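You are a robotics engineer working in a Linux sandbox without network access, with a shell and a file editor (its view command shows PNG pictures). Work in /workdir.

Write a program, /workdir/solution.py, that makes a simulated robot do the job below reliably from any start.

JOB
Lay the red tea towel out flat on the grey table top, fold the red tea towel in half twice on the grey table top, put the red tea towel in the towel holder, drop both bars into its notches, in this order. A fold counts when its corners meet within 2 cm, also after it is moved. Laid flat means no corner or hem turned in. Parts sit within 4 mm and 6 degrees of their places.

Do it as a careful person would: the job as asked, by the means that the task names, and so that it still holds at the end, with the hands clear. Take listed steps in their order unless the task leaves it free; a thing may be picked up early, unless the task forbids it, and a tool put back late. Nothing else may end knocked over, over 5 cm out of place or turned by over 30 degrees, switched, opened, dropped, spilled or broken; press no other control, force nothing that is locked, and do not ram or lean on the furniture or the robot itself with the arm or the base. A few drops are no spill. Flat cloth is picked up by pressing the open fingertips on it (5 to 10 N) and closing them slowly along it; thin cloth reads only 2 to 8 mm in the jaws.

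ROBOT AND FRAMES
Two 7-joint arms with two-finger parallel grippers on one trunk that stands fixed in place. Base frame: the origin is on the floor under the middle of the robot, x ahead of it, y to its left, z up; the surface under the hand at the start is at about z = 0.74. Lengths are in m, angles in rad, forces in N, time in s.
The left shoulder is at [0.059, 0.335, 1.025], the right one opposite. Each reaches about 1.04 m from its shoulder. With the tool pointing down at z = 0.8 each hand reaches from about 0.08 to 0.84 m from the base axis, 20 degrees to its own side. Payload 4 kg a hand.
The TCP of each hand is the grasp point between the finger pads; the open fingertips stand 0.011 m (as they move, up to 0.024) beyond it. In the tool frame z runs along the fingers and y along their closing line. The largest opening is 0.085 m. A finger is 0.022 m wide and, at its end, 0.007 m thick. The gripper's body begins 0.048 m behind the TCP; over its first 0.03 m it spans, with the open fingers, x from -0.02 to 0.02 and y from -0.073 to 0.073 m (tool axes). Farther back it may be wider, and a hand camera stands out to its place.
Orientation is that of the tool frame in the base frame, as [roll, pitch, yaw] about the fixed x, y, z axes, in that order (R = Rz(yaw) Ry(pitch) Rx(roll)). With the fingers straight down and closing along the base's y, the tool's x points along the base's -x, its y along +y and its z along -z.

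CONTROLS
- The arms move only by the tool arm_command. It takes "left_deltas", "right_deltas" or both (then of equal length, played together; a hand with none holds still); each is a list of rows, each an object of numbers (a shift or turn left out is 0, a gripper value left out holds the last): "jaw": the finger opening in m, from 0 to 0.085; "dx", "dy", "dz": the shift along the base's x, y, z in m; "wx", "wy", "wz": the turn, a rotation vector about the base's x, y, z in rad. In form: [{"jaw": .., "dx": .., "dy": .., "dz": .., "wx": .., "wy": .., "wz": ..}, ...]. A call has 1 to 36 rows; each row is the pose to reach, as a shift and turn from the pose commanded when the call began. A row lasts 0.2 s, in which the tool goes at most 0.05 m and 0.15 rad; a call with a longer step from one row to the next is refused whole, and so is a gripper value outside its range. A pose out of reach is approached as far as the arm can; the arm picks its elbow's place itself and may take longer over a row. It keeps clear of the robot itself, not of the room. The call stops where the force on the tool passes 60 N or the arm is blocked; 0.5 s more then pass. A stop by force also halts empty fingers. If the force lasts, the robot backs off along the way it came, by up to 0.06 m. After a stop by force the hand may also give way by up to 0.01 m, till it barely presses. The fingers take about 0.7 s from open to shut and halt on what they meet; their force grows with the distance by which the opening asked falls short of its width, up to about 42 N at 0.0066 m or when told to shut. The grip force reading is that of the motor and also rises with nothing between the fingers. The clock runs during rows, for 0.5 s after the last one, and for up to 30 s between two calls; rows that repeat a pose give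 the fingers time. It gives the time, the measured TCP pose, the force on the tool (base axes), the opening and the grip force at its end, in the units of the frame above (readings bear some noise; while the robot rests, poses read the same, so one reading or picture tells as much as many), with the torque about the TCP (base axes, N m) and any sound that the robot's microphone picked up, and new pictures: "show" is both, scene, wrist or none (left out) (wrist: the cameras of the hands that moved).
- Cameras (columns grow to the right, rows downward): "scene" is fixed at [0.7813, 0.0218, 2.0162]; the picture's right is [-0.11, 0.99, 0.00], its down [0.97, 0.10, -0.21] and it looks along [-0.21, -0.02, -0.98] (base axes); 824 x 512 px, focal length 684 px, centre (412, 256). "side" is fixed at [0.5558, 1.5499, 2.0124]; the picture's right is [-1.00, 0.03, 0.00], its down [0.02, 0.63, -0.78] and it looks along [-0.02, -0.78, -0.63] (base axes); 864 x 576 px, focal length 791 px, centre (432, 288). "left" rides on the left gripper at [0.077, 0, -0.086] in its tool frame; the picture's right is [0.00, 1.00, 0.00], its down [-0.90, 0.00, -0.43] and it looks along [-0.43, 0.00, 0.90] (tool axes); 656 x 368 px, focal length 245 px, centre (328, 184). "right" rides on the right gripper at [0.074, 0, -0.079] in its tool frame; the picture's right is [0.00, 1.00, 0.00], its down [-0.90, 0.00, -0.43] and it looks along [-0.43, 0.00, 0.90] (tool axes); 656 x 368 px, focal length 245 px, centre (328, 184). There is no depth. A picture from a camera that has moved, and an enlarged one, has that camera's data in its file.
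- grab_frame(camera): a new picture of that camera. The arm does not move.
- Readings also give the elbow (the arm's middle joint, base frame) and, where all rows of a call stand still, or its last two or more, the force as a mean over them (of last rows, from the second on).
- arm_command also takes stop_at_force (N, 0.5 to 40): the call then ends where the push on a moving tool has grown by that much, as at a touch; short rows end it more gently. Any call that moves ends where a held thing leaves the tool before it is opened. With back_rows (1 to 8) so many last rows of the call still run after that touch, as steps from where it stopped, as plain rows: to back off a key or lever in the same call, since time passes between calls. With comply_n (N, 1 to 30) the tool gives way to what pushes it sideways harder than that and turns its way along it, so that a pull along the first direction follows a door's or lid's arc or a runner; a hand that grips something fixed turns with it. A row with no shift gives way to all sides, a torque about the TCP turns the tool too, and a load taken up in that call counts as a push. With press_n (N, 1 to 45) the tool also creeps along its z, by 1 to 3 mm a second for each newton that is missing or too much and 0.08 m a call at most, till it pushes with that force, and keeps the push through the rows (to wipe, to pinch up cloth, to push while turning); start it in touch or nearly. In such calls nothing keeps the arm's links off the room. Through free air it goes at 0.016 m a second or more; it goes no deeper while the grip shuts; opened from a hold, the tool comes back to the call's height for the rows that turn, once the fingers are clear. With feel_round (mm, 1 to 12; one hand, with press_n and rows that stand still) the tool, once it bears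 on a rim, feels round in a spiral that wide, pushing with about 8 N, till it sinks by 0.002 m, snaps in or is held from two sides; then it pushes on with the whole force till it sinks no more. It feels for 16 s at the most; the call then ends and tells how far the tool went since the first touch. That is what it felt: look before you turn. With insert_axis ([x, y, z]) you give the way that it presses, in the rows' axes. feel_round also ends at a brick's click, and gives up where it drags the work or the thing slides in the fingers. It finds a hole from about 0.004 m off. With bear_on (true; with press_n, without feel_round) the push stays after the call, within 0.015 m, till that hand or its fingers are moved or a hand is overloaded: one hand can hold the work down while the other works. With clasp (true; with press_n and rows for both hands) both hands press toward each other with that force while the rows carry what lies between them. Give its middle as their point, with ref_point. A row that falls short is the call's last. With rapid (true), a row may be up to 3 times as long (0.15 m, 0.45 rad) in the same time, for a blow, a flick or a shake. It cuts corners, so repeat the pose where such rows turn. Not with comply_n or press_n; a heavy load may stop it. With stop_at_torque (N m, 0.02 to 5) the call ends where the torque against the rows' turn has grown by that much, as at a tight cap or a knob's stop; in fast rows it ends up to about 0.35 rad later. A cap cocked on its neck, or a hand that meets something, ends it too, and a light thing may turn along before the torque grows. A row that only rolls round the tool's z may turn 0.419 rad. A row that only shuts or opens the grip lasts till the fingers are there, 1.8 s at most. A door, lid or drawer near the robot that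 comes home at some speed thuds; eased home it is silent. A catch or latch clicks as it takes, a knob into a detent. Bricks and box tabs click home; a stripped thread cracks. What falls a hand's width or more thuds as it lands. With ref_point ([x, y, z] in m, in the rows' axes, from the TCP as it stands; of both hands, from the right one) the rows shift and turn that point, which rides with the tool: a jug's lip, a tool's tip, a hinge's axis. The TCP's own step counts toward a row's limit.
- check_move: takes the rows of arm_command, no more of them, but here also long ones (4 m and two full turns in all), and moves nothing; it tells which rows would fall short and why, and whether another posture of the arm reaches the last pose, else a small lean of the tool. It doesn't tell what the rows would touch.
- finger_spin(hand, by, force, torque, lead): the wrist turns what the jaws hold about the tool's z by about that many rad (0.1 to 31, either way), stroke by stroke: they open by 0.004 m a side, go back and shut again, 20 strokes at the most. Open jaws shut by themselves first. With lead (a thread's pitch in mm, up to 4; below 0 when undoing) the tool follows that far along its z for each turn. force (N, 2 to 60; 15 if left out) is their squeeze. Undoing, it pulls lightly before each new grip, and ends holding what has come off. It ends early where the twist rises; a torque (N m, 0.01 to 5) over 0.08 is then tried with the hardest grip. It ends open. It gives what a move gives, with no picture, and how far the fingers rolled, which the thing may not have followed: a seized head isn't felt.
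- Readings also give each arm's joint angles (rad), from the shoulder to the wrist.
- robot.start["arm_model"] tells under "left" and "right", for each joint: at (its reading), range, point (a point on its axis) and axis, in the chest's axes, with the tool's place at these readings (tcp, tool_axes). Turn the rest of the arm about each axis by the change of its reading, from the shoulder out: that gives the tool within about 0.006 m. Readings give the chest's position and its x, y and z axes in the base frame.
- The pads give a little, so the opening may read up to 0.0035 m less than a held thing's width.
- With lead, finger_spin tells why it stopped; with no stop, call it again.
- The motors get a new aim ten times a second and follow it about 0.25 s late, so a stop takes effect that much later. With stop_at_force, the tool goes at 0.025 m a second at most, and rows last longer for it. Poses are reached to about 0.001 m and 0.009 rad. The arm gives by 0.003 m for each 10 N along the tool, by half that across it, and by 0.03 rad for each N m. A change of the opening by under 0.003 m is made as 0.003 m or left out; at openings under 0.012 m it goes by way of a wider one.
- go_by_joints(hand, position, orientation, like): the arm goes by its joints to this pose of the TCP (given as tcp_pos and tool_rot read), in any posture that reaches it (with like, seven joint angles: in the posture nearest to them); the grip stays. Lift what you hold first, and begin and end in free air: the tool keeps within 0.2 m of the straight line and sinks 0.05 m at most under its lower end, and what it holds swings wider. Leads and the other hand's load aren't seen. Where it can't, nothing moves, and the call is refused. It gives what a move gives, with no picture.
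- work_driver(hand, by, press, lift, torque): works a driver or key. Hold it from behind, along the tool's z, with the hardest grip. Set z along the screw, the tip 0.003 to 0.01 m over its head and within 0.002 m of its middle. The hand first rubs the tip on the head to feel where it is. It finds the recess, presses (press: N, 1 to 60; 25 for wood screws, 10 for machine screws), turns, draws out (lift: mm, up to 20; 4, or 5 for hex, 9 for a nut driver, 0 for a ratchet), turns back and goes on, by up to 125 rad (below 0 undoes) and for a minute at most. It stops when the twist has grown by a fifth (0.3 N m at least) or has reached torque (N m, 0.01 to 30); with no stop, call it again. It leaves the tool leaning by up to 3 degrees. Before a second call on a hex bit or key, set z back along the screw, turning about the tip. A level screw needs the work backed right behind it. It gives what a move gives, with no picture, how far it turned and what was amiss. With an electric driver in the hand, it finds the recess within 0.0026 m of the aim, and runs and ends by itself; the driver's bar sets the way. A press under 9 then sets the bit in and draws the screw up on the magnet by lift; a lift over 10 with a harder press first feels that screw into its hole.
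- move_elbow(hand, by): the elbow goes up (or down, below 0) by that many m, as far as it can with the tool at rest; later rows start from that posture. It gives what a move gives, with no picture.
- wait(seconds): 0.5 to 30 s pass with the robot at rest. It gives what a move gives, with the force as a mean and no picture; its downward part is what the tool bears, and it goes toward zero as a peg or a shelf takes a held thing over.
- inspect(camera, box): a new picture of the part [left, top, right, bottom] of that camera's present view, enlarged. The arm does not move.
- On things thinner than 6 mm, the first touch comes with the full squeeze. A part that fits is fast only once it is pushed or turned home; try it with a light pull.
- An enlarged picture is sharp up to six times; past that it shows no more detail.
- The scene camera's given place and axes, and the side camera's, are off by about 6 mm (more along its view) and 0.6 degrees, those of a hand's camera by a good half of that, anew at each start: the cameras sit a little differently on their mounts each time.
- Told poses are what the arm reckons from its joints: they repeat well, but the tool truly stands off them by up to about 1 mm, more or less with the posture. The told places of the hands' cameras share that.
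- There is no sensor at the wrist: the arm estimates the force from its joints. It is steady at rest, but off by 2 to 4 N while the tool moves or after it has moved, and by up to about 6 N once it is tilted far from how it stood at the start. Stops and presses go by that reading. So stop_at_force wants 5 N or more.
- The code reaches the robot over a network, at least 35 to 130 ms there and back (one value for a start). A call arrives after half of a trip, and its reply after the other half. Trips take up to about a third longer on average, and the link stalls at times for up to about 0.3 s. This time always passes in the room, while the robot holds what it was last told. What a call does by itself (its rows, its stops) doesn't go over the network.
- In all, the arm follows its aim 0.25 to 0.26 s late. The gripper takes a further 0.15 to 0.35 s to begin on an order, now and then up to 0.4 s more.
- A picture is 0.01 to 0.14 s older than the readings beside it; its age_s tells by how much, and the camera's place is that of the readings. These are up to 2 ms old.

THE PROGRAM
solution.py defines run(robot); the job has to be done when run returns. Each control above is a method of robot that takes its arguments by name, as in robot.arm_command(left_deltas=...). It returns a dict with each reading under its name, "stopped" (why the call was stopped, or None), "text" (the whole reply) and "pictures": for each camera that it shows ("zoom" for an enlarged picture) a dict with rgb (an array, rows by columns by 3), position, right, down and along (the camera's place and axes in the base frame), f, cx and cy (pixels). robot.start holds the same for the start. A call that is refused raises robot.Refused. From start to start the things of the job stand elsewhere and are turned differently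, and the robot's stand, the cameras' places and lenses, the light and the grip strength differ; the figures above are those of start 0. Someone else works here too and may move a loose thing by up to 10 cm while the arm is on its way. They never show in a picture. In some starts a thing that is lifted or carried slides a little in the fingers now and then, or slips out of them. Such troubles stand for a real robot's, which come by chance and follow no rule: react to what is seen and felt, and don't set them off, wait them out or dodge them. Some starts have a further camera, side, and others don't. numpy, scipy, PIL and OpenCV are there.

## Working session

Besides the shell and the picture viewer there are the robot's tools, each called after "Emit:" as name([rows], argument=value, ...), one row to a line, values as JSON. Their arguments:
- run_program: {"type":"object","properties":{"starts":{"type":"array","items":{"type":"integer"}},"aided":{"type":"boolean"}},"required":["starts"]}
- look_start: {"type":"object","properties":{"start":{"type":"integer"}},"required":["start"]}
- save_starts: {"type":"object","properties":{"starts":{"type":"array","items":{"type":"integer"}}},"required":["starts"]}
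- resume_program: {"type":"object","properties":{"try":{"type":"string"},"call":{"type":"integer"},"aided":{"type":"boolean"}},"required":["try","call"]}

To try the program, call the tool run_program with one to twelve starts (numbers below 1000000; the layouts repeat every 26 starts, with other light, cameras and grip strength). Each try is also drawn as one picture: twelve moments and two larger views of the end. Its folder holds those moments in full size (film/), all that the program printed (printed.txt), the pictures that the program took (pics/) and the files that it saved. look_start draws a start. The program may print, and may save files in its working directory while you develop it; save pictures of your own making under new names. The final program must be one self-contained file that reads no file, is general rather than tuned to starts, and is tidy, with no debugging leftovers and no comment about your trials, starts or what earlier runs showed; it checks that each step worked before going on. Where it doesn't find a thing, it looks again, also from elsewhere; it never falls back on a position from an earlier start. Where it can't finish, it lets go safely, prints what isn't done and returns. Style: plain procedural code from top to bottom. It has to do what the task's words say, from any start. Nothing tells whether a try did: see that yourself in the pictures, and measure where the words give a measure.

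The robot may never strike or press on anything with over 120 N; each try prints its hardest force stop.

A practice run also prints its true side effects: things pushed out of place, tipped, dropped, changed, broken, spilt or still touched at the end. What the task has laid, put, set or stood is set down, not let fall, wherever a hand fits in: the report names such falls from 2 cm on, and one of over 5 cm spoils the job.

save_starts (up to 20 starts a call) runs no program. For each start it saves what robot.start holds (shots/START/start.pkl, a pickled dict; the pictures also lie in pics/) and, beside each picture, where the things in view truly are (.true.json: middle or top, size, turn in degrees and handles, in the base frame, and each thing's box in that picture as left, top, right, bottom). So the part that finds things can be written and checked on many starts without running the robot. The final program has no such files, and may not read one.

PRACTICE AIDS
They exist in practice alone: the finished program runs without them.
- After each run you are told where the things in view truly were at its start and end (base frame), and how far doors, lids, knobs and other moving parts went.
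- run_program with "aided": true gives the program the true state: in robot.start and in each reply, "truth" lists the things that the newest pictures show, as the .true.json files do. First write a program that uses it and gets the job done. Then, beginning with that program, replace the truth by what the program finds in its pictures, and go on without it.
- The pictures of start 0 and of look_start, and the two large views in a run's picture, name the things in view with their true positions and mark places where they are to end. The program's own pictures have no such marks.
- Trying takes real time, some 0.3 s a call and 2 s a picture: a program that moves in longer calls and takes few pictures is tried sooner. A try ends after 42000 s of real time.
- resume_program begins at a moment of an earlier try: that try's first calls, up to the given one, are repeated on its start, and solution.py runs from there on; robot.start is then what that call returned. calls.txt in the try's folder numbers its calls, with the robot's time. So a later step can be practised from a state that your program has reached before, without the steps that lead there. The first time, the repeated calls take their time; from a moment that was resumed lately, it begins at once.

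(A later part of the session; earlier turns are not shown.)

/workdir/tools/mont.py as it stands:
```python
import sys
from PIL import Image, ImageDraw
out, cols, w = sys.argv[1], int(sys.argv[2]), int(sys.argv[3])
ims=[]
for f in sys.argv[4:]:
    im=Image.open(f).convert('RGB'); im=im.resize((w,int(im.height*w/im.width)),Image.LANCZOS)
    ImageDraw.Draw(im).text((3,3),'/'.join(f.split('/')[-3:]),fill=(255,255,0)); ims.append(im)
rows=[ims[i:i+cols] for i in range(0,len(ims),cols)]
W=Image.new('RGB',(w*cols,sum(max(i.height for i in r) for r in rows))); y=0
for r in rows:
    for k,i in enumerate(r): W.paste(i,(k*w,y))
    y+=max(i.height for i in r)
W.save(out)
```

```bash
cd /workdir; cat core.py
```

```text
import math

import cv2
import numpy as np
from scipy import ndimage
from scipy.spatial.transform import Rotation

HANDS = ("left", "right")
OTHER = {"left": "right", "right": "left"}
SIDE = {"left": 1.0, "right": -1.0}
SHOULDER = {"left": np.array([0.06, 0.333, 1.025]), "right": np.array([0.06, -0.333, 1.025])}
UPPER_ARM, FOREARM, WRIST_TO_TIP, TCP_TO_TIP = 0.4208, 0.3143, 0.3335, 0.024
DOWN = np.diag([-1.0, 1.0, -1.0])
UP = np.array([0.0, 0.0, 1.0])
TOP = 0.74
LONG, SHORT = 0.50, 0.35
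S = {}


class Trouble(Exception):
    """The job cannot go on."""


class Retry(Exception):
    """A step went wrong and has to begin again with a new look."""


# ---------------------------------------------------------------- geometry

def norm(v):
    return float(np.linalg.norm(v))


def unit(v):
    v = np.asarray(v, float)
    return v / (norm(v) + 1e-12)


def along(angle):
    return np.array([math.cos(angle), math.sin(angle)])


def heading(v):
    return math.atan2(v[1], v[0])


def across(v):
    return np.array([-v[1], v[0]])


def wrap(angle, period=2 * math.pi):
    return (angle + period / 2) % period - period / 2


def at(xy, height):
    """The point that lies so high over the table top."""
    return np.array([xy[0], xy[1], TOP + height])


def turn(vector):
    return Rotation.from_rotvec(vector).as_matrix()


def turn_vector(matrix):
    return Rotation.from_matrix(matrix).as_rotvec()


def tool_axes(yaw, lean):
    """Fingers down, turned by yaw (0: camera toward the robot), then leant so that they point along lean."""
    return turn([lean[1], -lean[0], 0.0]) @ turn([0.0, 0.0, yaw]) @ DOWN


# ---------------------------------------------------------------- reach

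def posture(hand, tip, axes):
    """Shoulder-to-wrist distance, wrist bend and wrist roll, with the elbow up."""
    z = axes[:, 2]
    wrist = tip - WRIST_TO_TIP * z - SHOULDER[hand]
    span = norm(wrist)
    rise = math.acos(np.clip((UPPER_ARM ** 2 + span ** 2 - FOREARM ** 2) / (2 * UPPER_ARM * span), -1, 1))
    out = wrist / span
    elbow = UPPER_ARM * (math.cos(rise) * out + math.sin(rise) * unit(UP - out[2] * out))
    forearm = unit(wrist - elbow)
    front = unit(forearm - (forearm @ z) * z)
    return span, math.acos(np.clip(forearm @ z, -1, 1)), math.atan2(np.cross(axes[:, 0], front) @ z, front @ axes[:, 0])


def reach_lean(hand, tip, lean=(0.0, 0.0), way=None, most=1.6):
    """The lean nearest to the wished one, changed along way, with which the arm reaches tip; None if none does."""
    outward = unit((tip - SHOULDER[hand])[:2])
    way = outward if way is None else way * np.sign(way @ outward + 1e-9)
    lean = np.asarray(lean, float)
    sign = -1.0 if posture(hand, tip, tool_axes(0.0, lean))[0] < 0.275 else 1.0
    for extra in np.arange(0.0, most, 0.02):
        span, bend, _ = posture(hand, tip, tool_axes(0.0, lean + sign * extra * way))
        if 0.275 <= span <= 0.712 and bend <= 1.9:
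            return lean + sign * extra * way
    return None


def yaw_room(hand, tip, yaw):
    """How far the last joint stays from its ends."""
    return math.pi - abs(yaw - heading(tip - SHOULDER[hand]) - math.pi)


def pick_yaw(hand, tip, closing, near=None, then=()):
    """A yaw that shuts the fingers along closing and leaves room for the later (tip, turn) pairs."""
    near = S[hand]["yaw"] if near is None else near
    first = wrap(heading(closing) - math.pi / 2, math.pi)

    def cost(yaw):
        room = min([yaw_room(hand, tip, yaw)] + [yaw_room(hand, p, yaw + by) for p, by in then])
        return abs(yaw - near) + 40 * max(0.0, 0.3 - room)

    return min((first + k * math.pi for k in range(-1, 4)), key=cost)


# ---------------------------------------------------------------- moving

def note(reply):
    if "left_tcp_pos" in reply:
        S["now"] = reply
    for name, pic in (reply.get("pictures") or {}).items():
        pic["wrist"] = name in HANDS
    if "truth" in reply:
        S["truth"] = reply["truth"]
    return reply


def tool_pose(hand):
    now = S["now"]
    return np.array(now[hand + "_tcp_pos"], float), Rotation.from_euler("xyz", now[hand + "_tool_rot"]).as_matrix()


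def tip_of(hand):
    tcp, axes = tool_pose(hand)
    return tcp + TCP_TO_TIP * axes[:, 2]


def width(hand):
    return S["now"][hand + "_width"]


def force(hand):
    return np.array(S["now"][hand + "_contact_force"])


def read_hand(hand):
    """Takes the hand's place, yaw and lean from the readings; the yaw's winding comes from the last joint."""
    axes = tool_pose(hand)[1]
    lean = unit(axes[:2, 2]) * math.acos(np.clip(-axes[2, 2], -1, 1))
    yaw = heading(tool_axes(0.0, lean).T @ axes[:, 1] * [-1, 1, 1]) - math.pi / 2
    about = heading(tip_of(hand) - SHOULDER[hand]) + math.pi - SIDE[hand] * S["now"][hand + "_joint angles"][6]
    about = S[hand]["yaw"] if hand in S else about
    S[hand] = {"tip": tip_of(hand), "yaw": about + wrap(yaw - about), "lean": lean, "jaw": S.get(hand, {}).get("jaw")}


def play(paths, **options):
    """Plays lists of hand states, one for each row, in as many calls as it takes."""
    count = len(next(iter(paths.values())))
    size = math.ceil(count / math.ceil(count / 36))
    for first in range(0, count, size):
        rows = {}
        for hand, path in paths.items():
            tcp, axes = tool_pose(hand)
            rows[hand + "_deltas"] = []
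            for state in path[first:first + size]:
                aim = tool_axes(state["yaw"], state["lean"])
                step = np.r_[state["tip"] - TCP_TO_TIP * aim[:, 2] - tcp, turn_vector(aim @ axes.T)]
                row = dict(zip(("dx", "dy", "dz", "wx", "wy", "wz"), map(float, step)))
                if state["jaw"] is not None:
                    row["jaw"] = float(state["jaw"])
                rows[hand + "_deltas"].append(row)
        last = first + size >= count
        reply = note(S["robot"].arm_command(**rows, **{k: v for k, v in options.items() if last or k != "show"}))
        for hand, path in paths.items():
            S[hand] = dict(path[min(first + size, count) - 1])
            miss = norm(tip_of(hand) - S[hand]["tip"])
            if miss > 0.008 or reply["stopped"]:
                log("   off", hand, round(miss, 4), reply["stopped"], [x for x in reply["text"].split("\n") if "short" in x])
            read_hand(hand)
        if reply["stopped"] and "stop_at_force" in options and "left the tool" not in reply["stopped"]:
            break
        if reply["stopped"]:
            raise Retry(reply["stopped"])
    return reply


def between(hand, a, b, part):
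    state = {k: a[k] + (b[k] - a[k]) * part for k in ("tip", "yaw", "lean")}
    lean = reach_lean(hand, state["tip"], state["lean"])
    state["lean"] = state["lean"] if lean is None else lean
    state["jaw"] = b["jaw"]
    return state


def row_load(a, b, speed):
    """The step from one hand state to the next, as a part of what one row may hold."""
    ra, rb = tool_axes(a["yaw"], a["lean"]), tool_axes(b["yaw"], b["lean"])
    shift = norm(b["tip"] - a["tip"] - TCP_TO_TIP * (rb[:, 2] - ra[:, 2]))
    return max(shift / (0.2 * speed), norm(turn_vector(rb @ ra.T)) / 0.14)


def move(goals, speed=0.23, hold=0, **options):
    """Moves the hands together through their lists of goals (tip, yaw, lean, jaw; what is left out stays)."""
    goals = {h: g if isinstance(g, list) else [g] for h, g in goals.items()}
    ends = {h: dict(S[h]) for h in goals}
    paths = {h: [dict(S[h])] for h in goals}
    for leg in range(max(len(g) for g in goals.values())):
        starts = ends
        ends = {h: {**starts[h], **(g[leg] if leg < len(g) else {})} for h, g in goals.items()}
        for end in ends.values():
            end["tip"], end["lean"] = np.asarray(end["tip"], float), np.asarray(end["lean"], float)
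        parts = np.linspace(0.0, 1.0, 13)
        fine = {h: [paths[h][-1]] + [between(h, starts[h], ends[h], p) for p in parts[1:]] for h in goals}
        loads = np.max([[row_load(a, b, speed) for a, b in zip(f, f[1:])] for f in fine.values()], axis=0)
        total = np.r_[0.0, np.cumsum(loads + 1e-6)]
        for place in np.interp(np.linspace(0.0, total[-1], math.ceil(total[-1]) + 1)[1:], total, range(13)):
            i = min(int(place), 11)
            for h, f in fine.items():
                state = {k: f[i][k] + (f[i + 1][k] - f[i][k]) * (place - i) for k in ("tip", "yaw", "lean")}
                paths[h].append({**state, "jaw": ends[h]["jaw"]})
    return play({h: p[1:] + [p[-1]] * hold for h, p in paths.items()}, **options)


# ---------------------------------------------------------------- seeing

def project(pic, points):
    d = np.asarray(points, float) - pic["position"]
    depth = np.maximum(d @ pic["along"], 1e-6)
    return np.stack([pic["cx"] + pic["f"] * (d @ pic["right"]) / depth, pic["cy"] + pic["f"] * (d @ pic["down"]) / depth], -1)


def on_plane(pic, pixels, z):
    px = np.asarray(pixels, float)
    ray = pic["along"] + ((px[..., :1] - pic["cx"]) * pic["right"] + (px[..., 1:] - pic["cy"]) * pic["down"]) / pic["f"]
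    return pic["position"] + ray * (z - pic["position"][2]) / ray[..., 2:]


def disc(radius):
    return cv2.getStructuringElement(cv2.MORPH_ELLIPSE, (2 * radius + 1, 2 * radius + 1))


def from_above(pic, low, high, height, cell):
    """The picture redrawn on a level plane (rows along x, columns along y), and where it has something to show."""
    x, y = np.meshgrid(np.arange(low[0], high[0], cell), np.arange(low[1], high[1], cell), indexing="ij")
    px = (project(pic, np.stack([x, y, np.full_like(x, TOP + height)], -1)) - 0.5).astype(np.float32)
    rows, cols = pic["rgb"].shape[:2]
    shown = (px[..., 0] > 0) & (px[..., 0] < cols - 1) & (px[..., 1] > 0) & (px[..., 1] < rows - 1)
    if pic.get("wrist"):
        u, v = (px[..., 0] - pic["cx"]) / pic["f"], (px[..., 1] - pic["cy"]) / pic["f"]
        shown &= (v < 0.07) | (np.abs(u) > 0.45 + 1.3 * (v - 0.07))
    return cv2.remap(np.ascontiguousarray(pic["rgb"]), px[..., 0], px[..., 1], cv2.INTER_LINEAR).astype(np.float32), shown


def tints(rgb, shown):
    """Redness, yellowness and brightness as logarithms, each against the grey of the table."""
    r, g, b = np.moveaxis(np.log(rgb + 6.0), -1, 0)
    red, yellow, light = r - g, g - b, g
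    grey = shown & (red < 0.24) & (yellow < 0.3) & (light > np.percentile(light[shown], 90) - 0.7)
    if grey.sum() < 50:
        grey = shown
    return [c - np.median(c[grey]) for c in (red, yellow, light)]


def cloth_view(pics, low, high, height=0.002, cell=0.001):
    """The towel seen from above in one or more pictures: its mask, its outline, and where nothing is known."""
    best = None
    for pic in pics:
        rgb, shown = from_above(pic, low, high, height, cell)
        if shown.sum() < 500:
            continue
        red, yellow, light = tints(cv2.GaussianBlur(rgb, (0, 0), 0.8), shown)
        dark = ((light < -0.8) & (red < 0.25)).astype(np.uint8)
        dark = cv2.dilate(cv2.morphologyEx(dark, cv2.MORPH_OPEN, disc(9)), disc(5))
        x, y = np.ogrid[low[0]:high[0]:cell, low[1]:high[1]:cell]
        range_ = np.sqrt((x - pic["position"][0]) ** 2 + (y - pic["position"][1]) ** 2 + (pic["position"][2] - TOP) ** 2)
        layer = np.dstack([np.where(shown & (dark == 0), 1.0 / range_, 0.0), red, yellow, light, rgb])
        best = layer if best is None else np.where(layer[..., :1] > best[..., :1], layer, best)
    if best is None:
        return None
    known, red, yellow, light = best[..., 0] > 0, best[..., 1], best[..., 2], best[..., 3]
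    strong = (known & (red > 0.5) & (yellow < 0.3 * red)).astype(np.uint8)
    strong = cv2.morphologyEx(strong, cv2.MORPH_OPEN, disc(2))
    pale = known & (red > 0.085) & (yellow < 0.6 * red + 0.06) & (cv2.dilate(strong, disc(13)) > 0)
    mask = cv2.morphologyEx(((strong > 0) | pale).astype(np.uint8), cv2.MORPH_OPEN, disc(1))
    mask = cv2.morphologyEx(mask, cv2.MORPH_CLOSE, disc(6))
    contours = cv2.findContours(mask, cv2.RETR_EXTERNAL, cv2.CHAIN_APPROX_NONE)[0]
    contour = max(contours, key=cv2.contourArea, default=None)
    if contour is None or cv2.contourArea(contour) * cell ** 2 < 0.0006:
        return None
    mask = cv2.drawContours(np.zeros_like(mask), [contour], -1, 1, -1)
    cells = contour[:, 0, ::-1]
    edge = cv2.erode(np.pad(known, 1).astype(np.uint8), disc(5))[1:-1, 1:-1][cells[:, 0], cells[:, 1]] > 0
    ring = ndimage.gaussian_filter1d(cells * cell + low, 1.5, axis=0, mode="wrap")
    run = np.r_[0.0, np.cumsum(np.linalg.norm(np.diff(ring, axis=0), axis=1))]
    even = np.arange(0.0, run[-1], 0.001)
    outline = np.stack([np.interp(even, run, ring[:, k]) for k in (0, 1)], -1)
    free = np.interp(even, run, edge.astype(float)) > 0.99
    if np.sum(outline[:, 0] * np.roll(outline[:, 1], -1) - outline[:, 1] * np.roll(outline[:, 0], -1)) < 0:
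        outline, free = outline[::-1], free[::-1]
    return {"mask": mask, "known": known, "outline": outline, "free": free, "low": np.array(low), "cell": cell, "rgb": best[..., 4:],
            "red": red, "area": mask.sum() * cell ** 2, "middle": np.array(ndimage.center_of_mass(mask)) * cell + low}


def fit_line(points):
    """A point, the direction from the first point to the last, and the scatter about the line."""
    middle = points.mean(0)
    way = np.linalg.svd(points - middle, full_matrices=False)[2][0]
    way = way * np.sign(way @ (points[-1] - points[0]) + 1e-12)
    return middle, way, float(np.std((points - middle) @ across(way)))


def crossing(p, u, q, v):
    return p + u * ((q - p) @ across(v)) / (u @ across(v) + 1e-12)


def straight_run(view, index, step):
    """How many outline points on from index, in the sense of step, stay on one straight line."""
    line = view["outline"]
    points = line[(index + step * np.arange(8, min(640, len(line) // 2))) % len(line)]
    run = 0
    for n in range(12, len(points), 4):
        chord = unit(points[n] - points[0])
        if np.abs((points[:n] - points[0]) @ across(chord)).max() > 0.003 + 0.000018 * n:
            break
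        run = n
    return run + 8


def weave_match(view, xy, way, radius=0.033):
    """From -1 to 1: how well the checks round xy run along and across way."""
    i, j = np.round((xy - view["low"]) / view["cell"]).astype(int)
    r = int(radius / view["cell"])
    box = np.s_[max(i - r, 0):max(i + r, 2), max(j - r, 0):max(j + r, 2)]
    inside = cv2.erode(view["mask"] & view["known"], disc(3))[box]
    if inside.sum() < 200:
        return 0.0
    dx, dy = np.gradient(cv2.GaussianBlur(view["red"][box], (0, 0), 1.5))
    weight = (dx ** 2 + dy ** 2) * inside
    return float(np.sum(weight * np.cos(4 * (np.arctan2(dy, dx) - heading(way)))) / (weight.sum() + 1e-9))


def find_tips(view):
    """The pointed places of the outline, each with its two edges and whether it is a flat corner of the towel."""
    line, count = view["outline"], len(view["outline"])
    ahead, behind = np.roll(line, -22, 0) - line, line - np.roll(line, 22, 0)
    bend = np.arctan2(behind[:, 0] * ahead[:, 1] - behind[:, 1] * ahead[:, 0], np.sum(ahead * behind, 1))
    tips = []
    for i in np.flatnonzero((bend > 0.7) & (bend == ndimage.maximum_filter1d(bend, 41, mode="wrap"))):
        if not view["free"][(i + np.arange(-20, 21)) % count].all():
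            continue
        runs = [straight_run(view, i, s) for s in (1, -1)]
        (p, u, su), (q, v, sv) = (fit_line(line[(i + s * np.arange(8, np.clip(n - 10, 35, 70))) % count]) for s, n in zip((1, -1), runs))
        angle = math.acos(np.clip(u @ v, -1, 1))
        point = crossing(p, u, q, v) if 0.9 < angle < 2.3 else line[i]
        blunt = float(np.min(np.linalg.norm(line - point, axis=1)))
        point = point if blunt < 0.012 else line[i]
        inward = unit(unit(p - line[i]) + unit(q - line[i]))
        weave = weave_match(view, point + 0.05 * inward, along(heading(inward) + math.pi / 4))
        tips.append({"point": point, "inward": inward, "edges": (u, v), "angle": angle, "blunt": blunt, "weave": weave,
                     "runs": [n * 0.001 for n in runs], "ends": [line[(i + s * n) % count] for s, n in zip((1, -1), runs)],
                     "clean": abs(angle - math.pi / 2) < 0.22 and blunt < 0.008 and min(runs) > 55 and weave > 0.5})
    return tips
```

```bash
cd /workdir; cat cloth.py; cat dev.py; cat solution.py
```

```text
# ---------------------------------------------------------------- handling cloth

def finger_short(jaw):
    """How far the open fingertips stay behind the place of the shut ones."""
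    return 0.013 * (jaw / 0.085) ** 2.3


def level_lean(hand, xy, yaw):
    """A lean about the closing line that reaches xy, so that both fingertips meet the table together."""
    return reach_lean(hand, at(xy, 0.0), way=along(yaw), most=0.5)


def level_yaw(hand, xy, closing, **choice):
    """The yaw for a pinch along closing, turned as little as the reach asks."""
    for by in sorted(np.arange(-1.5, 1.51, 0.1), key=abs):
        yaw = pick_yaw(hand, at(xy, 0.0), along(heading(closing) + by), **choice)
        if level_lean(hand, xy, yaw) is not None:
            return yaw
    return pick_yaw(hand, at(xy, 0.0), across(xy - SHOULDER[hand][:2]), **choice)


def camera_over(xy, yaw, height, ahead=0.0):
    """The goal that puts the hand's camera over xy, or so far short of it."""
    return {"tip": at(xy + along(yaw) * (0.077 - ahead), height), "yaw": yaw, "lean": (0.0, 0.0)}


def side_yaw(hand):
    """The yaw nearest to the present one at which the fingers shut along x."""
    return math.pi / 2 if S[hand]["yaw"] < math.pi - 0.3 * -SIDE[hand] else 1.5 * math.pi


def zone_view(pics):
    table = S["table"]
    return cloth_view(pics, np.array([table["near"] - 0.03, table["middle"] - 0.42]), np.array([table["far"], table["left"] + 0.03]))


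def survey(x=None):
    """Looks at the free part of the table with both hands' cameras."""
    table = S["table"]
    x = table["front"] + 0.13 if x is None else x
    goals = {}
    for hand in HANDS:
        yaw = side_yaw(hand)
        goals[hand] = {**camera_over(np.array([x, table["middle"] + SIDE[hand] * 0.165]), yaw, 0.37, 0.09), "jaw": 0.06}
    reply = move(goals, show="wrist")
    pics = [reply["pictures"][h] for h in HANDS]
    view = zone_view(pics)
    show("survey", view, find_tips(view) if view else (), pics=pics); st("survey")
    return view


def close_look(aims):
    """Looks closely at a tip with each hand, (tip, yaw) for each, and gives the tips as seen from there."""
    reply = move({h: {**camera_over(t["point"] + 0.02 * t["inward"], yaw, 0.12, 0.03), "jaw": 0.06} for h, (t, yaw) in aims.items()}, show="wrist")
    found = {}
    for hand, (tip, _) in aims.items():
        view = cloth_view([reply["pictures"][hand]], tip["point"] - 0.14, tip["point"] + 0.14)
        tips = find_tips(view) if view else []
        show("close" + hand[0], view, tips, pics=[reply["pictures"][hand]])
        tips = [t for t in tips if norm(t["point"] - tip["point"]) < 0.035 and t["inward"] @ tip["inward"] > 0.5]
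        if tips:
            found[hand] = min(tips, key=lambda t: norm(t["point"] - tip["point"]))
        elif view is not None and np.min(np.linalg.norm(view["outline"][view["free"]] - tip["point"], axis=1), initial=1.0) < 0.012:
            found[hand] = tip
        else:
            raise Retry("the towel is not where it was")
    return found


def pinch(jobs, rows=5, push=7):
    """Lowers open fingers to the table, presses, and shuts them along the cloth. A job is (xy, yaw, gap)."""
    goals = {}
    for hand, (xy, yaw, gap) in jobs.items():
        lean = level_lean(hand, xy, yaw)
        lean = reach_lean(hand, at(xy, 0.0)) if lean is None else lean
        if lean is None:
            raise Retry("out of reach")
        low = 0.005 - finger_short(gap) + 0.011 * math.sin(norm(lean))
        goals[hand] = [{"tip": at(xy, 0.06), "yaw": yaw, "lean": lean, "jaw": gap}, {"tip": at(xy, 0.018)}, {"tip": at(xy, low)}]
    move(goals, speed=0.18)
    paths = {h: [{**S[h], "jaw": jobs[h][2] * k} for k in [1.0] * 4 + list(np.linspace(1, 0, rows + 1)[1:]) + [0.0]] for h in jobs}
    reply = play(paths, press_n=push, show="wrist")
    for h in jobs: keep("shut" + h[0], reply["pictures"][h]["rgb"])
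    st("shut")
    check_hold(*jobs)


def check_hold(*hands):
    for hand in hands:
        if width(hand) < 0.0005:
            raise Retry("the %s hand is empty" % hand)


def let_go():
    """Opens both hands where they are and lifts them clear."""
    move({h: [{"jaw": 0.05}, {}, {}, {"tip": at(S[h]["tip"], max(0.12, S[h]["tip"][2] - TOP))}] for h in HANDS})


def put_down():
    """Lowers whatever cloth is still held to the table, and lets go."""
    table = S["table"]
    goals = {h: {"tip": at([table["front"] + 0.15, table["middle"] + SIDE[h] * 0.15], 0.05), "lean": (0.0, 0.0)}
             for h in HANDS if S[h]["jaw"] == 0.0 and width(h) > 0.0005 and S[h]["tip"][2] > TOP + 0.06}
    if len(goals) == 1:
        free = OTHER[next(iter(goals))]
        move({free: {"tip": at([table["front"] + 0.1, table["middle"] + SIDE[free] * 0.25], max(0.2, S[free]["tip"][2] - TOP))}})
    if goals:
        move(goals)
    let_go()


def pull_taut(most):
    """Draws the hands apart along y until the cloth pulls; gives the span."""
    span = abs(S["left"]["tip"][1] - S["right"]["tip"][1])
    if most > span:
        move({h: {"tip": S[h]["tip"] + [0.0, SIDE[h] * (most - span) / 2, 0.0]} for h in HANDS}, speed=0.025, stop_at_force=5)
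    check_hold(*HANDS)
    return norm(tip_of("left") - tip_of("right"))


def pair(x, height, span, y=None, **more):
    """Goals for two hands that hold a line along y."""
    y = S["table"]["middle"] if y is None else y
    return {h: {"tip": at([x, y + SIDE[h] * span / 2], height), **more} for h in HANDS}


def together(*pairs):
    return {h: [p[h] for p in pairs] for h in HANDS}


def take_tip(hand, tip, depth=0.045):
    """Pinches a tip of the towel along its middle line."""
    tip = close_look({hand: (tip, level_yaw(hand, tip["point"], tip["inward"]))})[hand]
    xy = tip["point"] + tip["inward"] * (depth - 0.01) / 2
    pinch({hand: (xy, level_yaw(hand, xy, tip["inward"]), depth + 0.01)})


def take_hem(ends, depth=0.04, inset=0.016, rows=5, out=0.01):
    """Pinches ends of one hem across it, (tip, direction of the hem) for each hand. Gives the yaws that lay the hem along y."""
    def job(hand, tip, way):
        edge = max(tip["edges"], key=lambda e: e @ way)
        way = edge if edge @ way > 0.95 else way
        normal = across(way) * np.sign(across(way) @ tip["inward"])
        by = wrap(heading([0.0, -SIDE[hand]]) - heading(way))
        xy = tip["point"] + way * inset + normal * (depth - out) / 2
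        yaw = level_yaw(hand, xy, normal, near=math.pi - SIDE[hand] * math.pi / 2 - by)
        return (xy, yaw, depth + out), by

    tips = close_look({h: (tip, job(h, tip, way)[0][1]) for h, (tip, way) in ends.items()})
    jobs = {h: job(h, tips[h], way) for h, (_, way) in ends.items()}
    pinch({h: j for h, (j, _) in jobs.items()}, rows=rows)
    return {h: j[1] + by for h, (j, by) in jobs.items()}


def lay_hem(yaws, span, toward, drop=SHORT - 0.035):
    """Lets the towel hang from the taut hem and lays it down, drawing it away from the robot or toward it."""
    front = S["table"]["front"]
    x = front + SHORT + 0.07 if toward else front - 0.06
    rise = {h: {"tip": at(S[h]["tip"], 0.06), "lean": (0.0, 0.0)} for h in HANDS}
    hang = pair(front + 0.17 if toward else x, drop + 0.05, span - 0.02)
    for hand in HANDS:
        hang[hand]["yaw"] = yaws.get(hand, S[hand]["yaw"])
    move(together(rise, hang))
    span = pull_taut(LONG + 0.01) - 0.006
    log("hem span", span); st("taut")
    if toward:
        move(together(pair(x + 0.03, drop + 0.04, span), pair(x + 0.03, drop + 0.015, span)), hold=3)
        move(together(pair(x - 0.09, drop - 0.03, span), pair(front + 0.07, 0.03, span), pair(front + 0.02, 0.004, span)), speed=0.18)
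    else:
        move(together(pair(x, drop + 0.015, span), pair(x + 0.12, drop - 0.03, span), pair(front + SHORT - 0.04, 0.03, span),
                      pair(front + SHORT - 0.01, 0.008, span)), speed=0.18)
    check_hold(*HANDS); st("laid")
    let_go()


def spread_by_gravity(view, tips):
    """Hangs the towel from one tip, takes the corner that hung lowest, and lays out the line between the two."""
    table = S["table"]
    front, middle = table["front"], table["middle"]
    tip = max(tips, key=lambda t: 0.1 * t["clean"] + min(min(t["runs"]), 0.12) + 0.3 * norm(t["point"] - view["middle"]))
    first = min(HANDS, key=lambda h: norm(tip["point"] - SHOULDER[h][:2]))
    second, side = OTHER[first], SIDE[first]
    move({second: {"tip": at([front + 0.08, -side * max(-side * tip["point"][1] + 0.3, -side * middle + 0.25)], 0.3)}})
    take_tip(first, tip)
    spot = np.array([front + 0.17, middle - side * 0.13])
    outward = unit(spot - SHOULDER[first][:2])
    move({first: [{"tip": at(S[first]["tip"], 0.15), "lean": (0.0, 0.0)}, {"tip": at(spot, 0.66), "yaw": heading(outward) + math.pi, "lean": outward}],
          second: {"tip": at([front + 0.08, middle - side * 0.38], 0.3)}}, hold=2)
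    check_hold(first); st("hang")
    yaw = S[second]["yaw"]
    reply = move({first: [{"tip": at(spot, 0.62)}, {"tip": at(spot + [0.0, side * 0.16], 0.55)},
                          {"tip": at(spot + [0.0, side * 0.42], 0.3), "yaw": math.pi, "lean": (0.0, 0.0)}],
                  second: [{}, {}, camera_over(spot + [0.0, side * 0.1], yaw, 0.33, 0.08)]}, show="wrist")
    check_hold(first); st("strip")
    view = zone_view([reply["pictures"][second]])
    tips = find_tips(view) if view else []
    show("strip", view, tips, pics=[reply["pictures"][second]])
    if not tips:
        raise Retry("no free end")
    take_tip(second, max(tips, key=lambda t: norm(t["point"] - S[first]["tip"][:2])))
    hang = pair(front - 0.04, 0.33, 0.4, lean=(0.0, 0.0))
    hang[second]["yaw"] = pick_yaw(second, hang[second]["tip"], [0.0, 1.0])
    move({first: [{}, hang[first]], second: [{"tip": at(S[second]["tip"], 0.08)}, hang[second]]})
    span = pull_taut(0.62) - 0.01
    log("diagonal span", span); st("taut")
    move(together(pair(front - 0.04, 0.3, span), pair(front + 0.08, 0.24, span), pair(front + 0.28, 0.03, span)), speed=0.2)
    check_hold(*HANDS); st("two peaks")
    reply = move({h: {"lean": (0.0, 0.0)} for h in HANDS}, show="wrist")
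    return span


def long_hem(tips):
    """The two ends of a long hem that lies straight from a flat corner, as {hand: (tip, direction)}; None if there is none."""
    best = None
    for tip in tips:
        for end in tip["ends"] if tip["clean"] else ():
            way = unit(end - tip["point"])
            other = min(tips, key=lambda t: norm(t["point"] - end))
            if norm(other["point"] - end) > 0.04:
                other = {"point": end, "inward": unit(tip["inward"] - 2 * way * (tip["inward"] @ way)), "edges": (-way, -way), "clean": False}
            length = norm(other["point"] - tip["point"])
            score = length + 0.1 * other["clean"] - 0.5 * (tip["point"][0] + end[0]) / 2
            if length > SHORT + 0.03 and (best is None or score > best[0]):
                best = (score, sorted([(tip, way), (other, -way)], key=lambda e: -e[0]["point"][1]))
    return dict(zip(HANDS, best[1])) if best else None


def flat_corners(view, tips):
    """The four corners in turn if the towel lies flat at its full size, else None."""
    corners = [t for t in tips if t["clean"]]
    if len(corners) != 4 or len(tips) != 4:
        return None
    points = np.array([t["point"] for t in corners])
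    sides = np.sort(np.linalg.norm(points - np.roll(points, 1, 0), axis=1))
    log("sides", sides, "area", view["area"])
    full = sides[0] > SHORT - 0.014 and sides[2] > LONG - 0.016 and view["area"] > 0.95 * LONG * SHORT
    return corners if full else None


def lay_flat():
    """Works on the towel until it lies flat with its long hems along y; gives its corners."""
    fresh = False
    for _ in range(10):
        try:
            view = survey()
            tips = find_tips(view)
            corners = flat_corners(view, tips)
            if corners:
                return corners
            ends = long_hem(tips)
            if ends:
                toward = fresh and all(t["clean"] for t, _ in ends.values())
                yaws = take_hem(ends)
                lay_hem(yaws, norm(S["left"]["tip"] - S["right"]["tip"]), toward)
                fresh = not toward
            else:
                fresh = False
                spread_by_gravity(view, tips)
                let_go()
        except Retry as why:
            log("again:", why)
            fresh = False
            put_down()
    raise Trouble("the towel does not lie flat")
import time, pickle, os, re
T0=time.time()
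START=int(re.search(r'start(\d+)',os.getcwd()).group(1)) if 'start' in os.getcwd() else -1
def log(*a):
    with open('log.txt','a') as f: print(*[np.round(x,3).tolist() if isinstance(x,np.ndarray) else round(x,4) if isinstance(x,float) else x for x in a],file=f)
def begin(robot):
    S['robot']=robot; note(robot.start)
    for h in HANDS: read_hand(h)
    S['cams']=dict(robot.start.get('pictures') or {})
def cam(name):
    if name not in S['cams']:
        S['cams'][name]=note(S['robot'].grab_frame(camera=name))['pictures'][name]
    return S['cams'][name]
def thing(name,key=None):
    return [t for t in S['truth'] if t['name']==name and (key is None or key in t)]
def tc(): return np.array(thing('red tea towel')[0]['own_corners'])
def st(tag):
    n=S['now']; t=thing('red tea towel') if 'truth' in S else None
    log(f"[{tag}] t={n['time_s']} real={time.time()-T0:.0f}", *(f"{h[0]}:{np.round(tip_of(h),3).tolist()} y{math.degrees(S[h]['yaw']):.0f} w={n[h+'_width']} F={n[h+'_contact_force']}" for h in HANDS))
    if t and tag[0]!='_': log('      ',t[0]['own_corners'],t[0]['lies_open'],t[0]['top_z'], {k:v for k,v in t[0].items() if k not in ('name','centre','corners','top_z','own_corners','lies_open','box')} or '')
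NS=[0]
def keep(tag,rgb):
    NS[0]+=1; cv2.imwrite(f'v{NS[0]:02d}_{tag}.jpg',np.clip(rgb,0,255).astype(np.uint8)[...,::-1],[cv2.IMWRITE_JPEG_QUALITY,90])
def zoom(name,c,r,tag=None):
    if name=='side' and 'side' not in S['cams']: name='scene'
    pic=cam(name); u=project(pic,c); k=pic['f']*r/((np.array(c)-pic['position'])@pic['along']); h,w=pic['rgb'].shape[:2]
    b=[max(0,u[0]-k*w/h),max(0,u[1]-k),min(w,u[0]+k*w/h),min(h,u[1]+k)]
    try: p=note(S['robot'].inspect(camera=name,box=[int(x) for x in b]))['pictures']['zoom']
    except Exception as e: log('zoom failed',e); return None
    if tag: keep(tag,p['rgb'])
    return p
def snap(name,tag=None):
    p=note(S['robot'].grab_frame(camera=name))['pictures'][name]
    if tag: keep(tag,p['rgb'])
    return p
def draw(view,tips=(),marks=()):
    im=np.ascontiguousarray(np.clip(view['rgb'],0,255).astype(np.uint8)); im[~view['known']]//=3
    P=lambda p:tuple(int(round(x)) for x in ((np.asarray(p)[:2]-view['low'])/view['cell'])[::-1])
    for p,f in zip(view['outline'][::2],view['free'][::2]): cv2.circle(im,P(p),0,(0,255,0) if f else (255,0,255))
    for t in tips:
        for e in t['edges']: cv2.line(im,P(t['point']),P(t['point']+0.03*e),(0,0,255),1)
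        cv2.putText(im,f"{math.degrees(t['angle']):.0f} b{t['blunt']*1000:.0f} w{t['weave']:.1f} {t['runs'][0]*100:.0f}/{t['runs'][1]*100:.0f}",(min(P(t['point'])[0],im.shape[1]-140),P(t['point'])[1]),0,0.45,(0,255,255) if t['clean'] else (255,255,0),1)
    for m in marks: cv2.circle(im,P(m),4,(0,255,255),1)
    return im
def show(tag,view,tips=(),marks=(),pics=None):
    if view is None: log('no view',tag); return
    if 'truth' in S and thing('red tea towel'): marks=list(marks)+list(tc())
    keep(tag,draw(view,tips,marks))
    if pics: pickle.dump((pics,S.get('truth')),open(f'v{NS[0]:02d}_{tag}.pkl','wb'))
for f in ('core','cloth','dev'): exec(open(f'/workdir/{f}.py').read())
V={3:(0.025,0.02),5:(0.035,0.03),7:(0.045,0.04),9:(0.025,0.03),11:(0.035,0.04),18:(0.045,0.02)}
def near_tip(view,xy,r=0.05):
    tips=find_tips(view); t=min(tips,key=lambda t:norm(t['point']-xy),default=None)
    return t if t is not None and norm(t['point']-xy)<r else None
def refine(h,t,yaw,tag):
    r=move({h:{**camera_over(h,t['point'],yaw,0.11,0.03),'jaw':0.06}},show='wrist'); pic=r['pictures'][h]
    v=cloth_view([pic],t['point']-0.13,t['point']+0.13); show(tag,v,find_tips(v) if v else (),pics=[pic])
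    return (near_tip(v,t['point']) if v else None) or t
def run(robot):
    begin(robot); st('start'); sc,sb=V[START]
    tb=np.array(thing('grey table top')[0]['top']); near=tb[0]-0.345; y0=tb[1]+0.183; x0=max(near+0.05,0.40)
    c=np.array(thing('red tea towel')[0]['centre'][:2])
    h='left' if c[1]>-0.03 else 'right'; o=OTHER[h]; s=SIDE[h]
    r=move({h:{**camera_over(h,c,math.pi,0.3,0.07),'jaw':0.06},o:{'tip':at([0.5,c[1]-s*0.33],0.3),'yaw':math.pi,'jaw':0.06}},show='wrist'); st('survey')
    pic=r['pictures'][h]; v=cloth_view([pic],c-0.25,c+0.25); tips=find_tips(v); show('survey',v,tips,pics=[pic])
    t=max(tips,key=lambda t:norm(t['point']-v['middle'])-20*t['rough'])
    closing=t['inward']
    for k in np.linspace(0,1,7):
        tang=across(unit(t['point']-SHOULDER[h][:2])); tang*=np.sign(tang@t['inward'])
        closing=unit(t['inward']*(1-k)+tang*k); yaw=pick_yaw(h,at(t['point'],0),closing)
        if level_lean(h,at(t['point'],0),yaw) is not None: break
    t=refine(h,t,yaw,'P')
    r=pinch({h:(t['point']+t['inward']*0.018,yaw,0.055)}); keep('Pshut',r['pictures'][h]['rgb']); st('P shut')
    H=np.array([x0+0.15,y0-s*0.10]); out=unit(H-SHOULDER[h][:2])
    move({h:[{'tip':at(t['point']*0.8+H*0.2,0.2),'lean':(0,0)},{'tip':at(H+0.08*out,0.64),'yaw':heading(out)+math.pi,'lean':out*1.0}],o:[{'tip':at([0.5,H[1]-s*0.3],0.25)}]},hold=2); st('hang')
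    zoom('side',at(H,0.3),0.4,'hang')
    r=move({h:[{'tip':at(H+0.06*out,0.6)},{'tip':at([H[0]+0.03,y0+s*0.27],0.33),'lean':(0,0),'yaw':math.pi}],o:[{},camera_over(o,H+[0.03,s*0.08],math.pi,0.27,0.07)]},show='wrist'); st('strip')
    pic=r['pictures'][o]; v=cloth_view([pic],H-0.3,H+0.3); tips=find_tips(v); show('strip',v,tips,pics=[pic])
    t=max(tips,key=lambda t:norm(t['point']-S[h]['tip'][:2]))
    yaw=pick_yaw(o,at(t['point'],0),t['inward']); t=refine(o,t,yaw,'C'); yaw=pick_yaw(o,at(t['point'],0),t['inward'])
    r=pinch({o:(t['point']+t['inward']*(sc-0.012)/2,yaw,sc+0.012)}); keep('Cshut',r['pictures'][o]['rgb']); st('C shut')
    X=x0+0.07
    r=move({o:[{'tip':at(t['point'],0.1),'lean':(0,0)},{'tip':at([X,y0-s*0.22],0.33),'yaw':pick_yaw(o,at([X,y0-s*0.22],0.3),[0,1])}],h:[{},{'tip':at([X,y0+s*0.22],0.33)}]},show='wrist'); st('diag up')
    keep('Cheld',r['pictures'][o]['rgb'])
    d,ok=pull_taut(0.62,o); log('span',d,ok); st('taut')
    zoom('side',at([X,y0],0.2),0.35,'diag')
    d-=0.012
    g=lambda k,x,z:{'tip':at([x,y0+SIDE[k]*d/2],z)}
    r=move({k:[g(k,X-0.03,0.3),g(k,X+0.25,0.03)] for k in HANDS}); st('two peak')
    Cp=S[o]['tip'][:2]
    mid=np.array([X+0.1,y0+s*0.05])
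    r=move({h:[{'jaw':0.06},{},{},{'tip':S[h]['tip']+[0,s*0.02,0.08]},camera_over(h,mid,math.pi,0.33,0.08)]},show='wrist'); st('let go P')
    pic=r['pictures'][h]; v=cloth_view([pic],np.array([near,y0-0.36]),np.array([near+0.6,y0+0.36])); tips=find_tips(v); show('peaks',v,tips,pics=[pic])
    c=tc(); iC=np.argmin(np.linalg.norm(c[:,:2]-Cp,axis=1)); B=c[3-iC][:2]
    t=near_tip(v,B,0.08); log('B',B,t)
    def edge_job(t):
        toC=unit(Cp-t['point']); e1,e2=sorted(t['edges'],key=lambda e:-e@toC); n=across(e1)*np.sign(across(e1)@e2)
        by=wrap(heading([0,-s])-heading(e1))
        return t['point']+e1*0.016+n*(sb-0.012)/2, pick_yaw(h,at(t['point'],0),n,near=math.pi-s*math.pi/2-by),by
    p,yaw,by=edge_job(t); t=refine(h,t,yaw,'B'); p,yaw,by=edge_job(t)
    r=pinch({h:(p,yaw,sb+0.012)}); keep('Bshut',r['pictures'][h]['rgb']); st('B shut')
    X=x0+0.02; d=0.42
    r=move({h:[{'tip':at(p,0.1),'lean':(0,0)},{**g(h,X,0.36),'yaw':yaw+by}],o:[{'tip':at(Cp,0.1)},g(o,X,0.36)]},show='wrist'); st('edge up')
    d,ok=pull_taut(0.54,o); log('span',d,ok); st('taut')
    for k in HANDS: snap(k,'held'+k)
    zoom('side',at([X,y0],0.2),0.35,'edge')
    d-=0.008
    move({k:[g(k,X-0.04,0.33),g(k,X+0.28,0.03),g(k,X+0.33,0.01)] for k in HANDS}); st('laid')
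    move({k:[{'jaw':0.03},{},{},g(k,X+0.37,0.008),g(k,X+0.37,0.1)] for k in HANDS},speed=0.12); st('let go')
    r=move({k:{**camera_over(k,np.array([X+0.15,y0+SIDE[k]*0.17]),math.pi,0.33,0.08)} for k in HANDS},show='wrist'); st('end')
    pics=[r['pictures'][k] for k in HANDS]; v=cloth_view(pics,np.array([near,y0-0.36]),np.array([near+0.6,y0+0.36])); show('flat',v,find_tips(v),pics=pics)
```

```bash
cd /workdir; ls runs/005_start11 runs/005_start11/* | head -60; cat runs/005_start11/log.txt; ls tools shots/0 shots/0/pics; cat shots/0/pics/000_scene.true.json
```

```text
runs/005_start11/calls.txt
runs/005_start11/film.png
runs/005_start11/log.txt
runs/005_start11/printed.txt
runs/005_start11/solution.py
runs/005_start11/v01_survey.jpg
runs/005_start11/v01_survey.pkl
runs/005_start11/v02_P.jpg
runs/005_start11/v02_P.pkl
runs/005_start11/v03_Pshut.jpg
runs/005_start11/v04_hang.jpg
runs/005_start11/v05_strip.jpg
runs/005_start11/v05_strip.pkl
runs/005_start11/v06_C.jpg
runs/005_start11/v06_C.pkl
runs/005_start11/v07_Cshut.jpg
runs/005_start11/v08_Cheld.jpg
runs/005_start11/v09_diag.jpg
runs/005_start11/v10_peaks.jpg
runs/005_start11/v10_peaks.pkl
runs/005_start11/v11_B.jpg
runs/005_start11/v11_B.pkl
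runs/005_start11/v12_Bshut.jpg
runs/005_start11/v13_heldleft.jpg
runs/005_start11/v14_heldright.jpg
runs/005_start11/v15_edge.jpg
runs/005_start11/v16_flat.jpg
runs/005_start11/v16_flat.pkl

runs/005_start11:
calls.txt
film
film.png
log.txt
pics
printed.txt
solution.py
v01_survey.jpg
v01_survey.pkl
v02_P.jpg
v02_P.pkl
v03_Pshut.jpg
v04_hang.jpg
v05_strip.jpg
v05_strip.pkl
v06_C.jpg
v06_C.pkl
v07_Cshut.jpg
v08_Cheld.jpg
v09_diag.jpg
v10_peaks.jpg
v10_peaks.pkl
v11_B.jpg
v11_B.pkl
v12_Bshut.jpg
v13_heldleft.jpg
v14_heldright.jpg
v15_edge.jpg
v16_flat.jpg
v16_flat.pkl
[start] t=0.0 real=0 l:[0.454, -0.074, 1.074] y0 w=0.0852 F=[0.0, 0.0, 0.0] r:[0.474, -0.527, 1.052] y0 w=0.0852 F=[0.0, 0.0, 0.1]
       [[0.526, -0.025, 0.742], [0.468, -0.141, 0.744], [0.629, -0.243, 0.741], [0.663, 0.013, 0.741]] 0.2 0.829 
[survey] t=5.2 real=8 l:[0.5, 0.227, 1.04] y180 w=0.0604 F=[-0.1, -2.2, 1.9] r:[0.561, -0.104, 1.04] y180 w=0.0604 F=[-0.4, -1.5, 0.3]
       [[0.526, -0.025, 0.742], [0.468, -0.141, 0.744], [0.629, -0.243, 0.741], [0.663, 0.013, 0.741]] 0.2 0.829 
[P shut] t=12.7 real=50 l:[0.5, 0.226, 1.04] y180 w=0.0604 F=[0.1, -0.9, 1.0] r:[0.465, -0.136, 0.747] y136 w=0.0084 F=[2.0, -1.3, 8.5]
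       [[0.526, -0.025, 0.749], [0.462, -0.139, 0.745], [0.631, -0.244, 0.741], [0.663, 0.013, 0.741]] 0.21 0.822 
[hang] t=17.1 real=86 l:[0.5, 0.259, 0.99] y180 w=0.0604 F=[0.0, -2.2, 0.2] r:[0.617, -0.001, 1.377] y211 w=0.0032 F=[-0.1, 0.5, -1.5]
       [[0.593, -0.064, 1.153], [0.62, 0.0, 1.377], [0.576, -0.08, 1.077], [0.646, 0.072, 0.912]] 0.1 1.4 
[strip] t=20.2 real=112 l:[0.573, -0.121, 1.01] y180 w=0.0604 F=[0.6, -1.2, 0.3] r:[0.58, -0.41, 1.069] y180 w=0.0032 F=[0.6, -1.3, 0.5]
       [[0.631, -0.475, 0.818], [0.582, -0.411, 1.066], [0.676, -0.457, 0.746], [0.601, -0.175, 0.744]] 0.2 1.088 
[C shut] t=32.1 real=213 l:[0.587, -0.175, 0.742] y125 w=0.0036 F=[-2.0, -1.8, 6.5] r:[0.58, -0.411, 1.069] y180 w=0.0032 F=[1.0, -2.1, 0.0]
       [[0.624, -0.483, 0.816], [0.581, -0.412, 1.066], [0.676, -0.457, 0.745], [0.595, -0.184, 0.761]] 0.19 1.088 
[diag up] t=35.6 real=245 l:[0.47, 0.08, 1.064] y180 w=0.0032 F=[-0.5, -2.0, 0.7] r:[0.47, -0.361, 1.07] y180 w=0.0032 F=[0.6, -1.5, 0.9]
       [[0.472, -0.304, 0.806], [0.472, -0.362, 1.067], [0.528, -0.09, 0.859], [0.482, 0.081, 1.083]] 0.21 1.09 
   off left 0.125 stopped in row 7 (left hand): the force on the tool changed by as much as was asked; the commanded pose now lies on the row's line, as far along as the tool got []
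span 0.4916 True
[taut] t=38.9 real=275 l:[0.47, 0.134, 1.064] y180 w=0.0036 F=[-1.6, -5.3, -0.1] r:[0.47, -0.357, 1.07] y180 w=0.0032 F=[0.5, 1.8, 0.2]
       [[0.475, -0.27, 0.813], [0.472, -0.358, 1.067], [0.524, -0.07, 0.887], [0.483, 0.135, 1.081]] 0.23 1.089 
[two peak] t=41.7 real=305 l:[0.719, 0.099, 0.771] y180 w=0.0032 F=[-0.7, -3.5, 1.7] r:[0.72, -0.382, 0.77] y180 w=0.0032 F=[-0.5, 1.1, 1.4]
       [[0.485, -0.296, 0.741], [0.722, -0.383, 0.767], [0.593, -0.099, 0.741], [0.733, 0.099, 0.788]] 0.46 0.79 
[let go P] t=46.5 real=342 l:[0.719, 0.1, 0.77] y180 w=0.0032 F=[-1.3, -1.7, 1.0] r:[0.573, -0.192, 1.069] y180 w=0.06 F=[0.3, -1.3, 0.6]
       [[0.485, -0.287, 0.741], [0.731, -0.41, 0.741], [0.595, -0.092, 0.741], [0.733, 0.1, 0.787]] 0.49 0.792 
B [0.485, -0.287] {'point': array([ 0.48696543, -0.28794141]), 'edges': (array([ 0.84265516, -0.53845359]), array([0.50213595, 0.86478869])), 'angle': 1.613330278634773, 'rough': 0.0011687553789351782, 'blunt': 0.002610837024535241, 'inward': array([0.98397276, 0.17831886]), 'index': np.int64(1297)}
[B shut] t=59.7 real=440 l:[0.719, 0.1, 0.77] y180 w=0.0032 F=[-1.4, -0.9, 1.0] r:[0.507, -0.276, 0.742] y240 w=0.004 F=[0.3, -0.9, 6.6]
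       [[0.497, -0.29, 0.742], [0.731, -0.41, 0.741], [0.595, -0.091, 0.741], [0.733, 0.1, 0.787]] 0.49 0.791 
[edge up] t=63.4 real=464 l:[0.42, 0.069, 1.1] y180 w=0.0032 F=[-0.2, -1.0, -0.2] r:[0.418, -0.352, 1.096] y270 w=0.0028 F=[0.0, -0.7, -0.1]
       [[0.418, -0.369, 1.097], [0.426, -0.357, 0.77], [0.495, 0.111, 0.835], [0.434, 0.07, 1.117]] 0.15 1.117 
   off left 0.0575 stopped in row 8 (left hand): the force on the tool changed by as much as was asked; the commanded pose now lies on the row's line, as far along as the tool got []
span 0.4791 True
[taut] t=67.0 real=486 l:[0.421, 0.131, 1.1] y180 w=0.0032 F=[0.3, -0.5, 0.0] r:[0.418, -0.348, 1.096] y270 w=0.0028 F=[0.4, 0.7, -0.2]
       [[0.418, -0.355, 1.096], [0.409, -0.308, 0.772], [0.512, 0.145, 0.847], [0.435, 0.131, 1.117]] 0.09 1.117 
[laid] t=71.3 real=512 l:[0.75, 0.095, 0.751] y180 w=0.0032 F=[-2.5, -3.0, 1.3] r:[0.75, -0.378, 0.751] y270 w=0.0028 F=[0.7, -1.3, -0.4]
       [[0.749, -0.385, 0.751], [0.433, -0.331, 0.741], [0.527, 0.155, 0.741], [0.763, 0.096, 0.768]] 0.82 0.768 
[let go] t=74.4 real=528 l:[0.789, 0.095, 0.839] y180 w=0.0304 F=[0.7, -1.5, 1.1] r:[0.789, -0.376, 0.84] y270 w=0.03 F=[-0.2, -0.7, 0.2]
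       [[0.752, -0.384, 0.75], [0.433, -0.329, 0.741], [0.533, 0.156, 0.741], [0.779, 0.104, 0.746]] 0.83 0.766 
[end] t=78.1 real=533 l:[0.574, 0.029, 1.07] y180 w=0.0304 F=[-1.5, -1.6, 1.4] r:[0.574, -0.31, 1.069] y180 w=0.03 F=[0.1, -1.5, 0.7]
       [[0.752, -0.384, 0.75], [0.433, -0.329, 0.741], [0.533, 0.156, 0.741], [0.779, 0.104, 0.746]] 0.83 0.766 
shots/0:
pics
start.pkl

shots/0/pics:
000_left.json
000_left.png
000_left.true.json
000_right.json
000_right.png
000_right.true.json
000_scene.json
000_scene.png
000_scene.true.json
000_side.json
000_side.png
000_side.true.json

tools:
mont.py
{"time_s": 0.0, "things": [{"name": "red tea towel", "centre": [0.424, 0.136, 0.764], "corners": [[0.296, 0.141, 0.742], [0.355, 0.019, 0.758], [0.567, 0.144, 0.741], [0.584, 0.217, 0.746]], "top_z": 0.814, "own_corners": [[0.403, 0.217, 0.745], [0.323, 0.13, 0.741], [0.355, 0.019, 0.758], [0.584, 0.217, 0.746]], "lies_open": 0.2, "box": [436, 163, 535, 310]}, {"name": "grey table top", "top": [0.578, 0.026, 0.74], "size": [0.998, 0.69], "yaw": -90.0}, {"name": "towel holder", "top": [0.518, -0.274, 0.748], "size": [0.316, 0.236], "yaw": -90.0}, {"name": "dark wooden bar", "centre": [0.284, -0.263, 0.751], "size": [0.026, 0.28, 0.022], "yaw": -5.0, "tilt": 0, "foot_top_z": [0.74, 0.762], "box": [242, 119, 367, 154]}, {"name": "dark wooden bar", "centre": [0.341, -0.274, 0.751], "size": [0.026, 0.28, 0.022], "yaw": -180.0, "tilt": 0, "foot_top_z": [0.74, 0.762], "box": [257, 152, 359, 175]}, {"name": "towel holder", "centre": [0.518, -0.274, 0.77], "size": [0.332, 0.252, 0.06], "yaw": -90.0, "tilt": 0, "foot_top_z": [0.74, 0.8], "box": [173, 175, 368, 323]}]}
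```

View /workdir/start0/pics/000_scene.png

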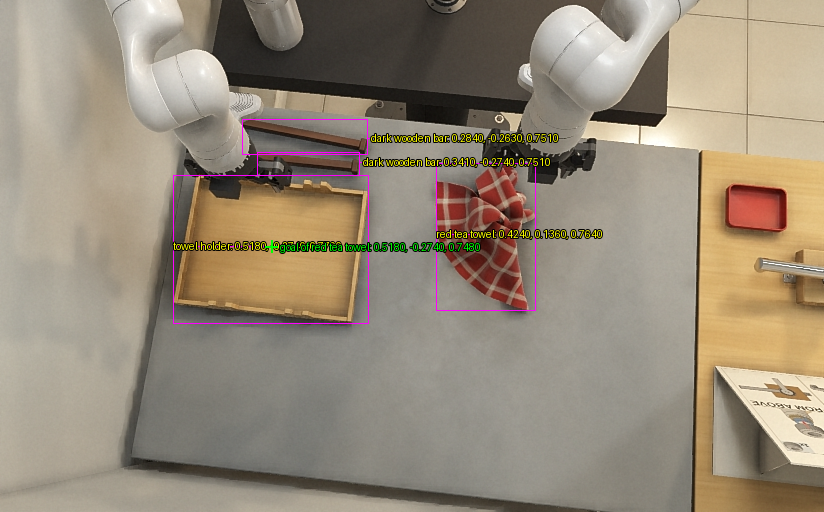

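```bash
cd /workdir; python3 tools/mont.py /tmp/m1.png 4 450 runs/005_start11/v*.jpg; python3 -c "
from PIL import Image; print(Image.open('/tmp/m1.png').size)"
```

```text
(1800, 1725)
```

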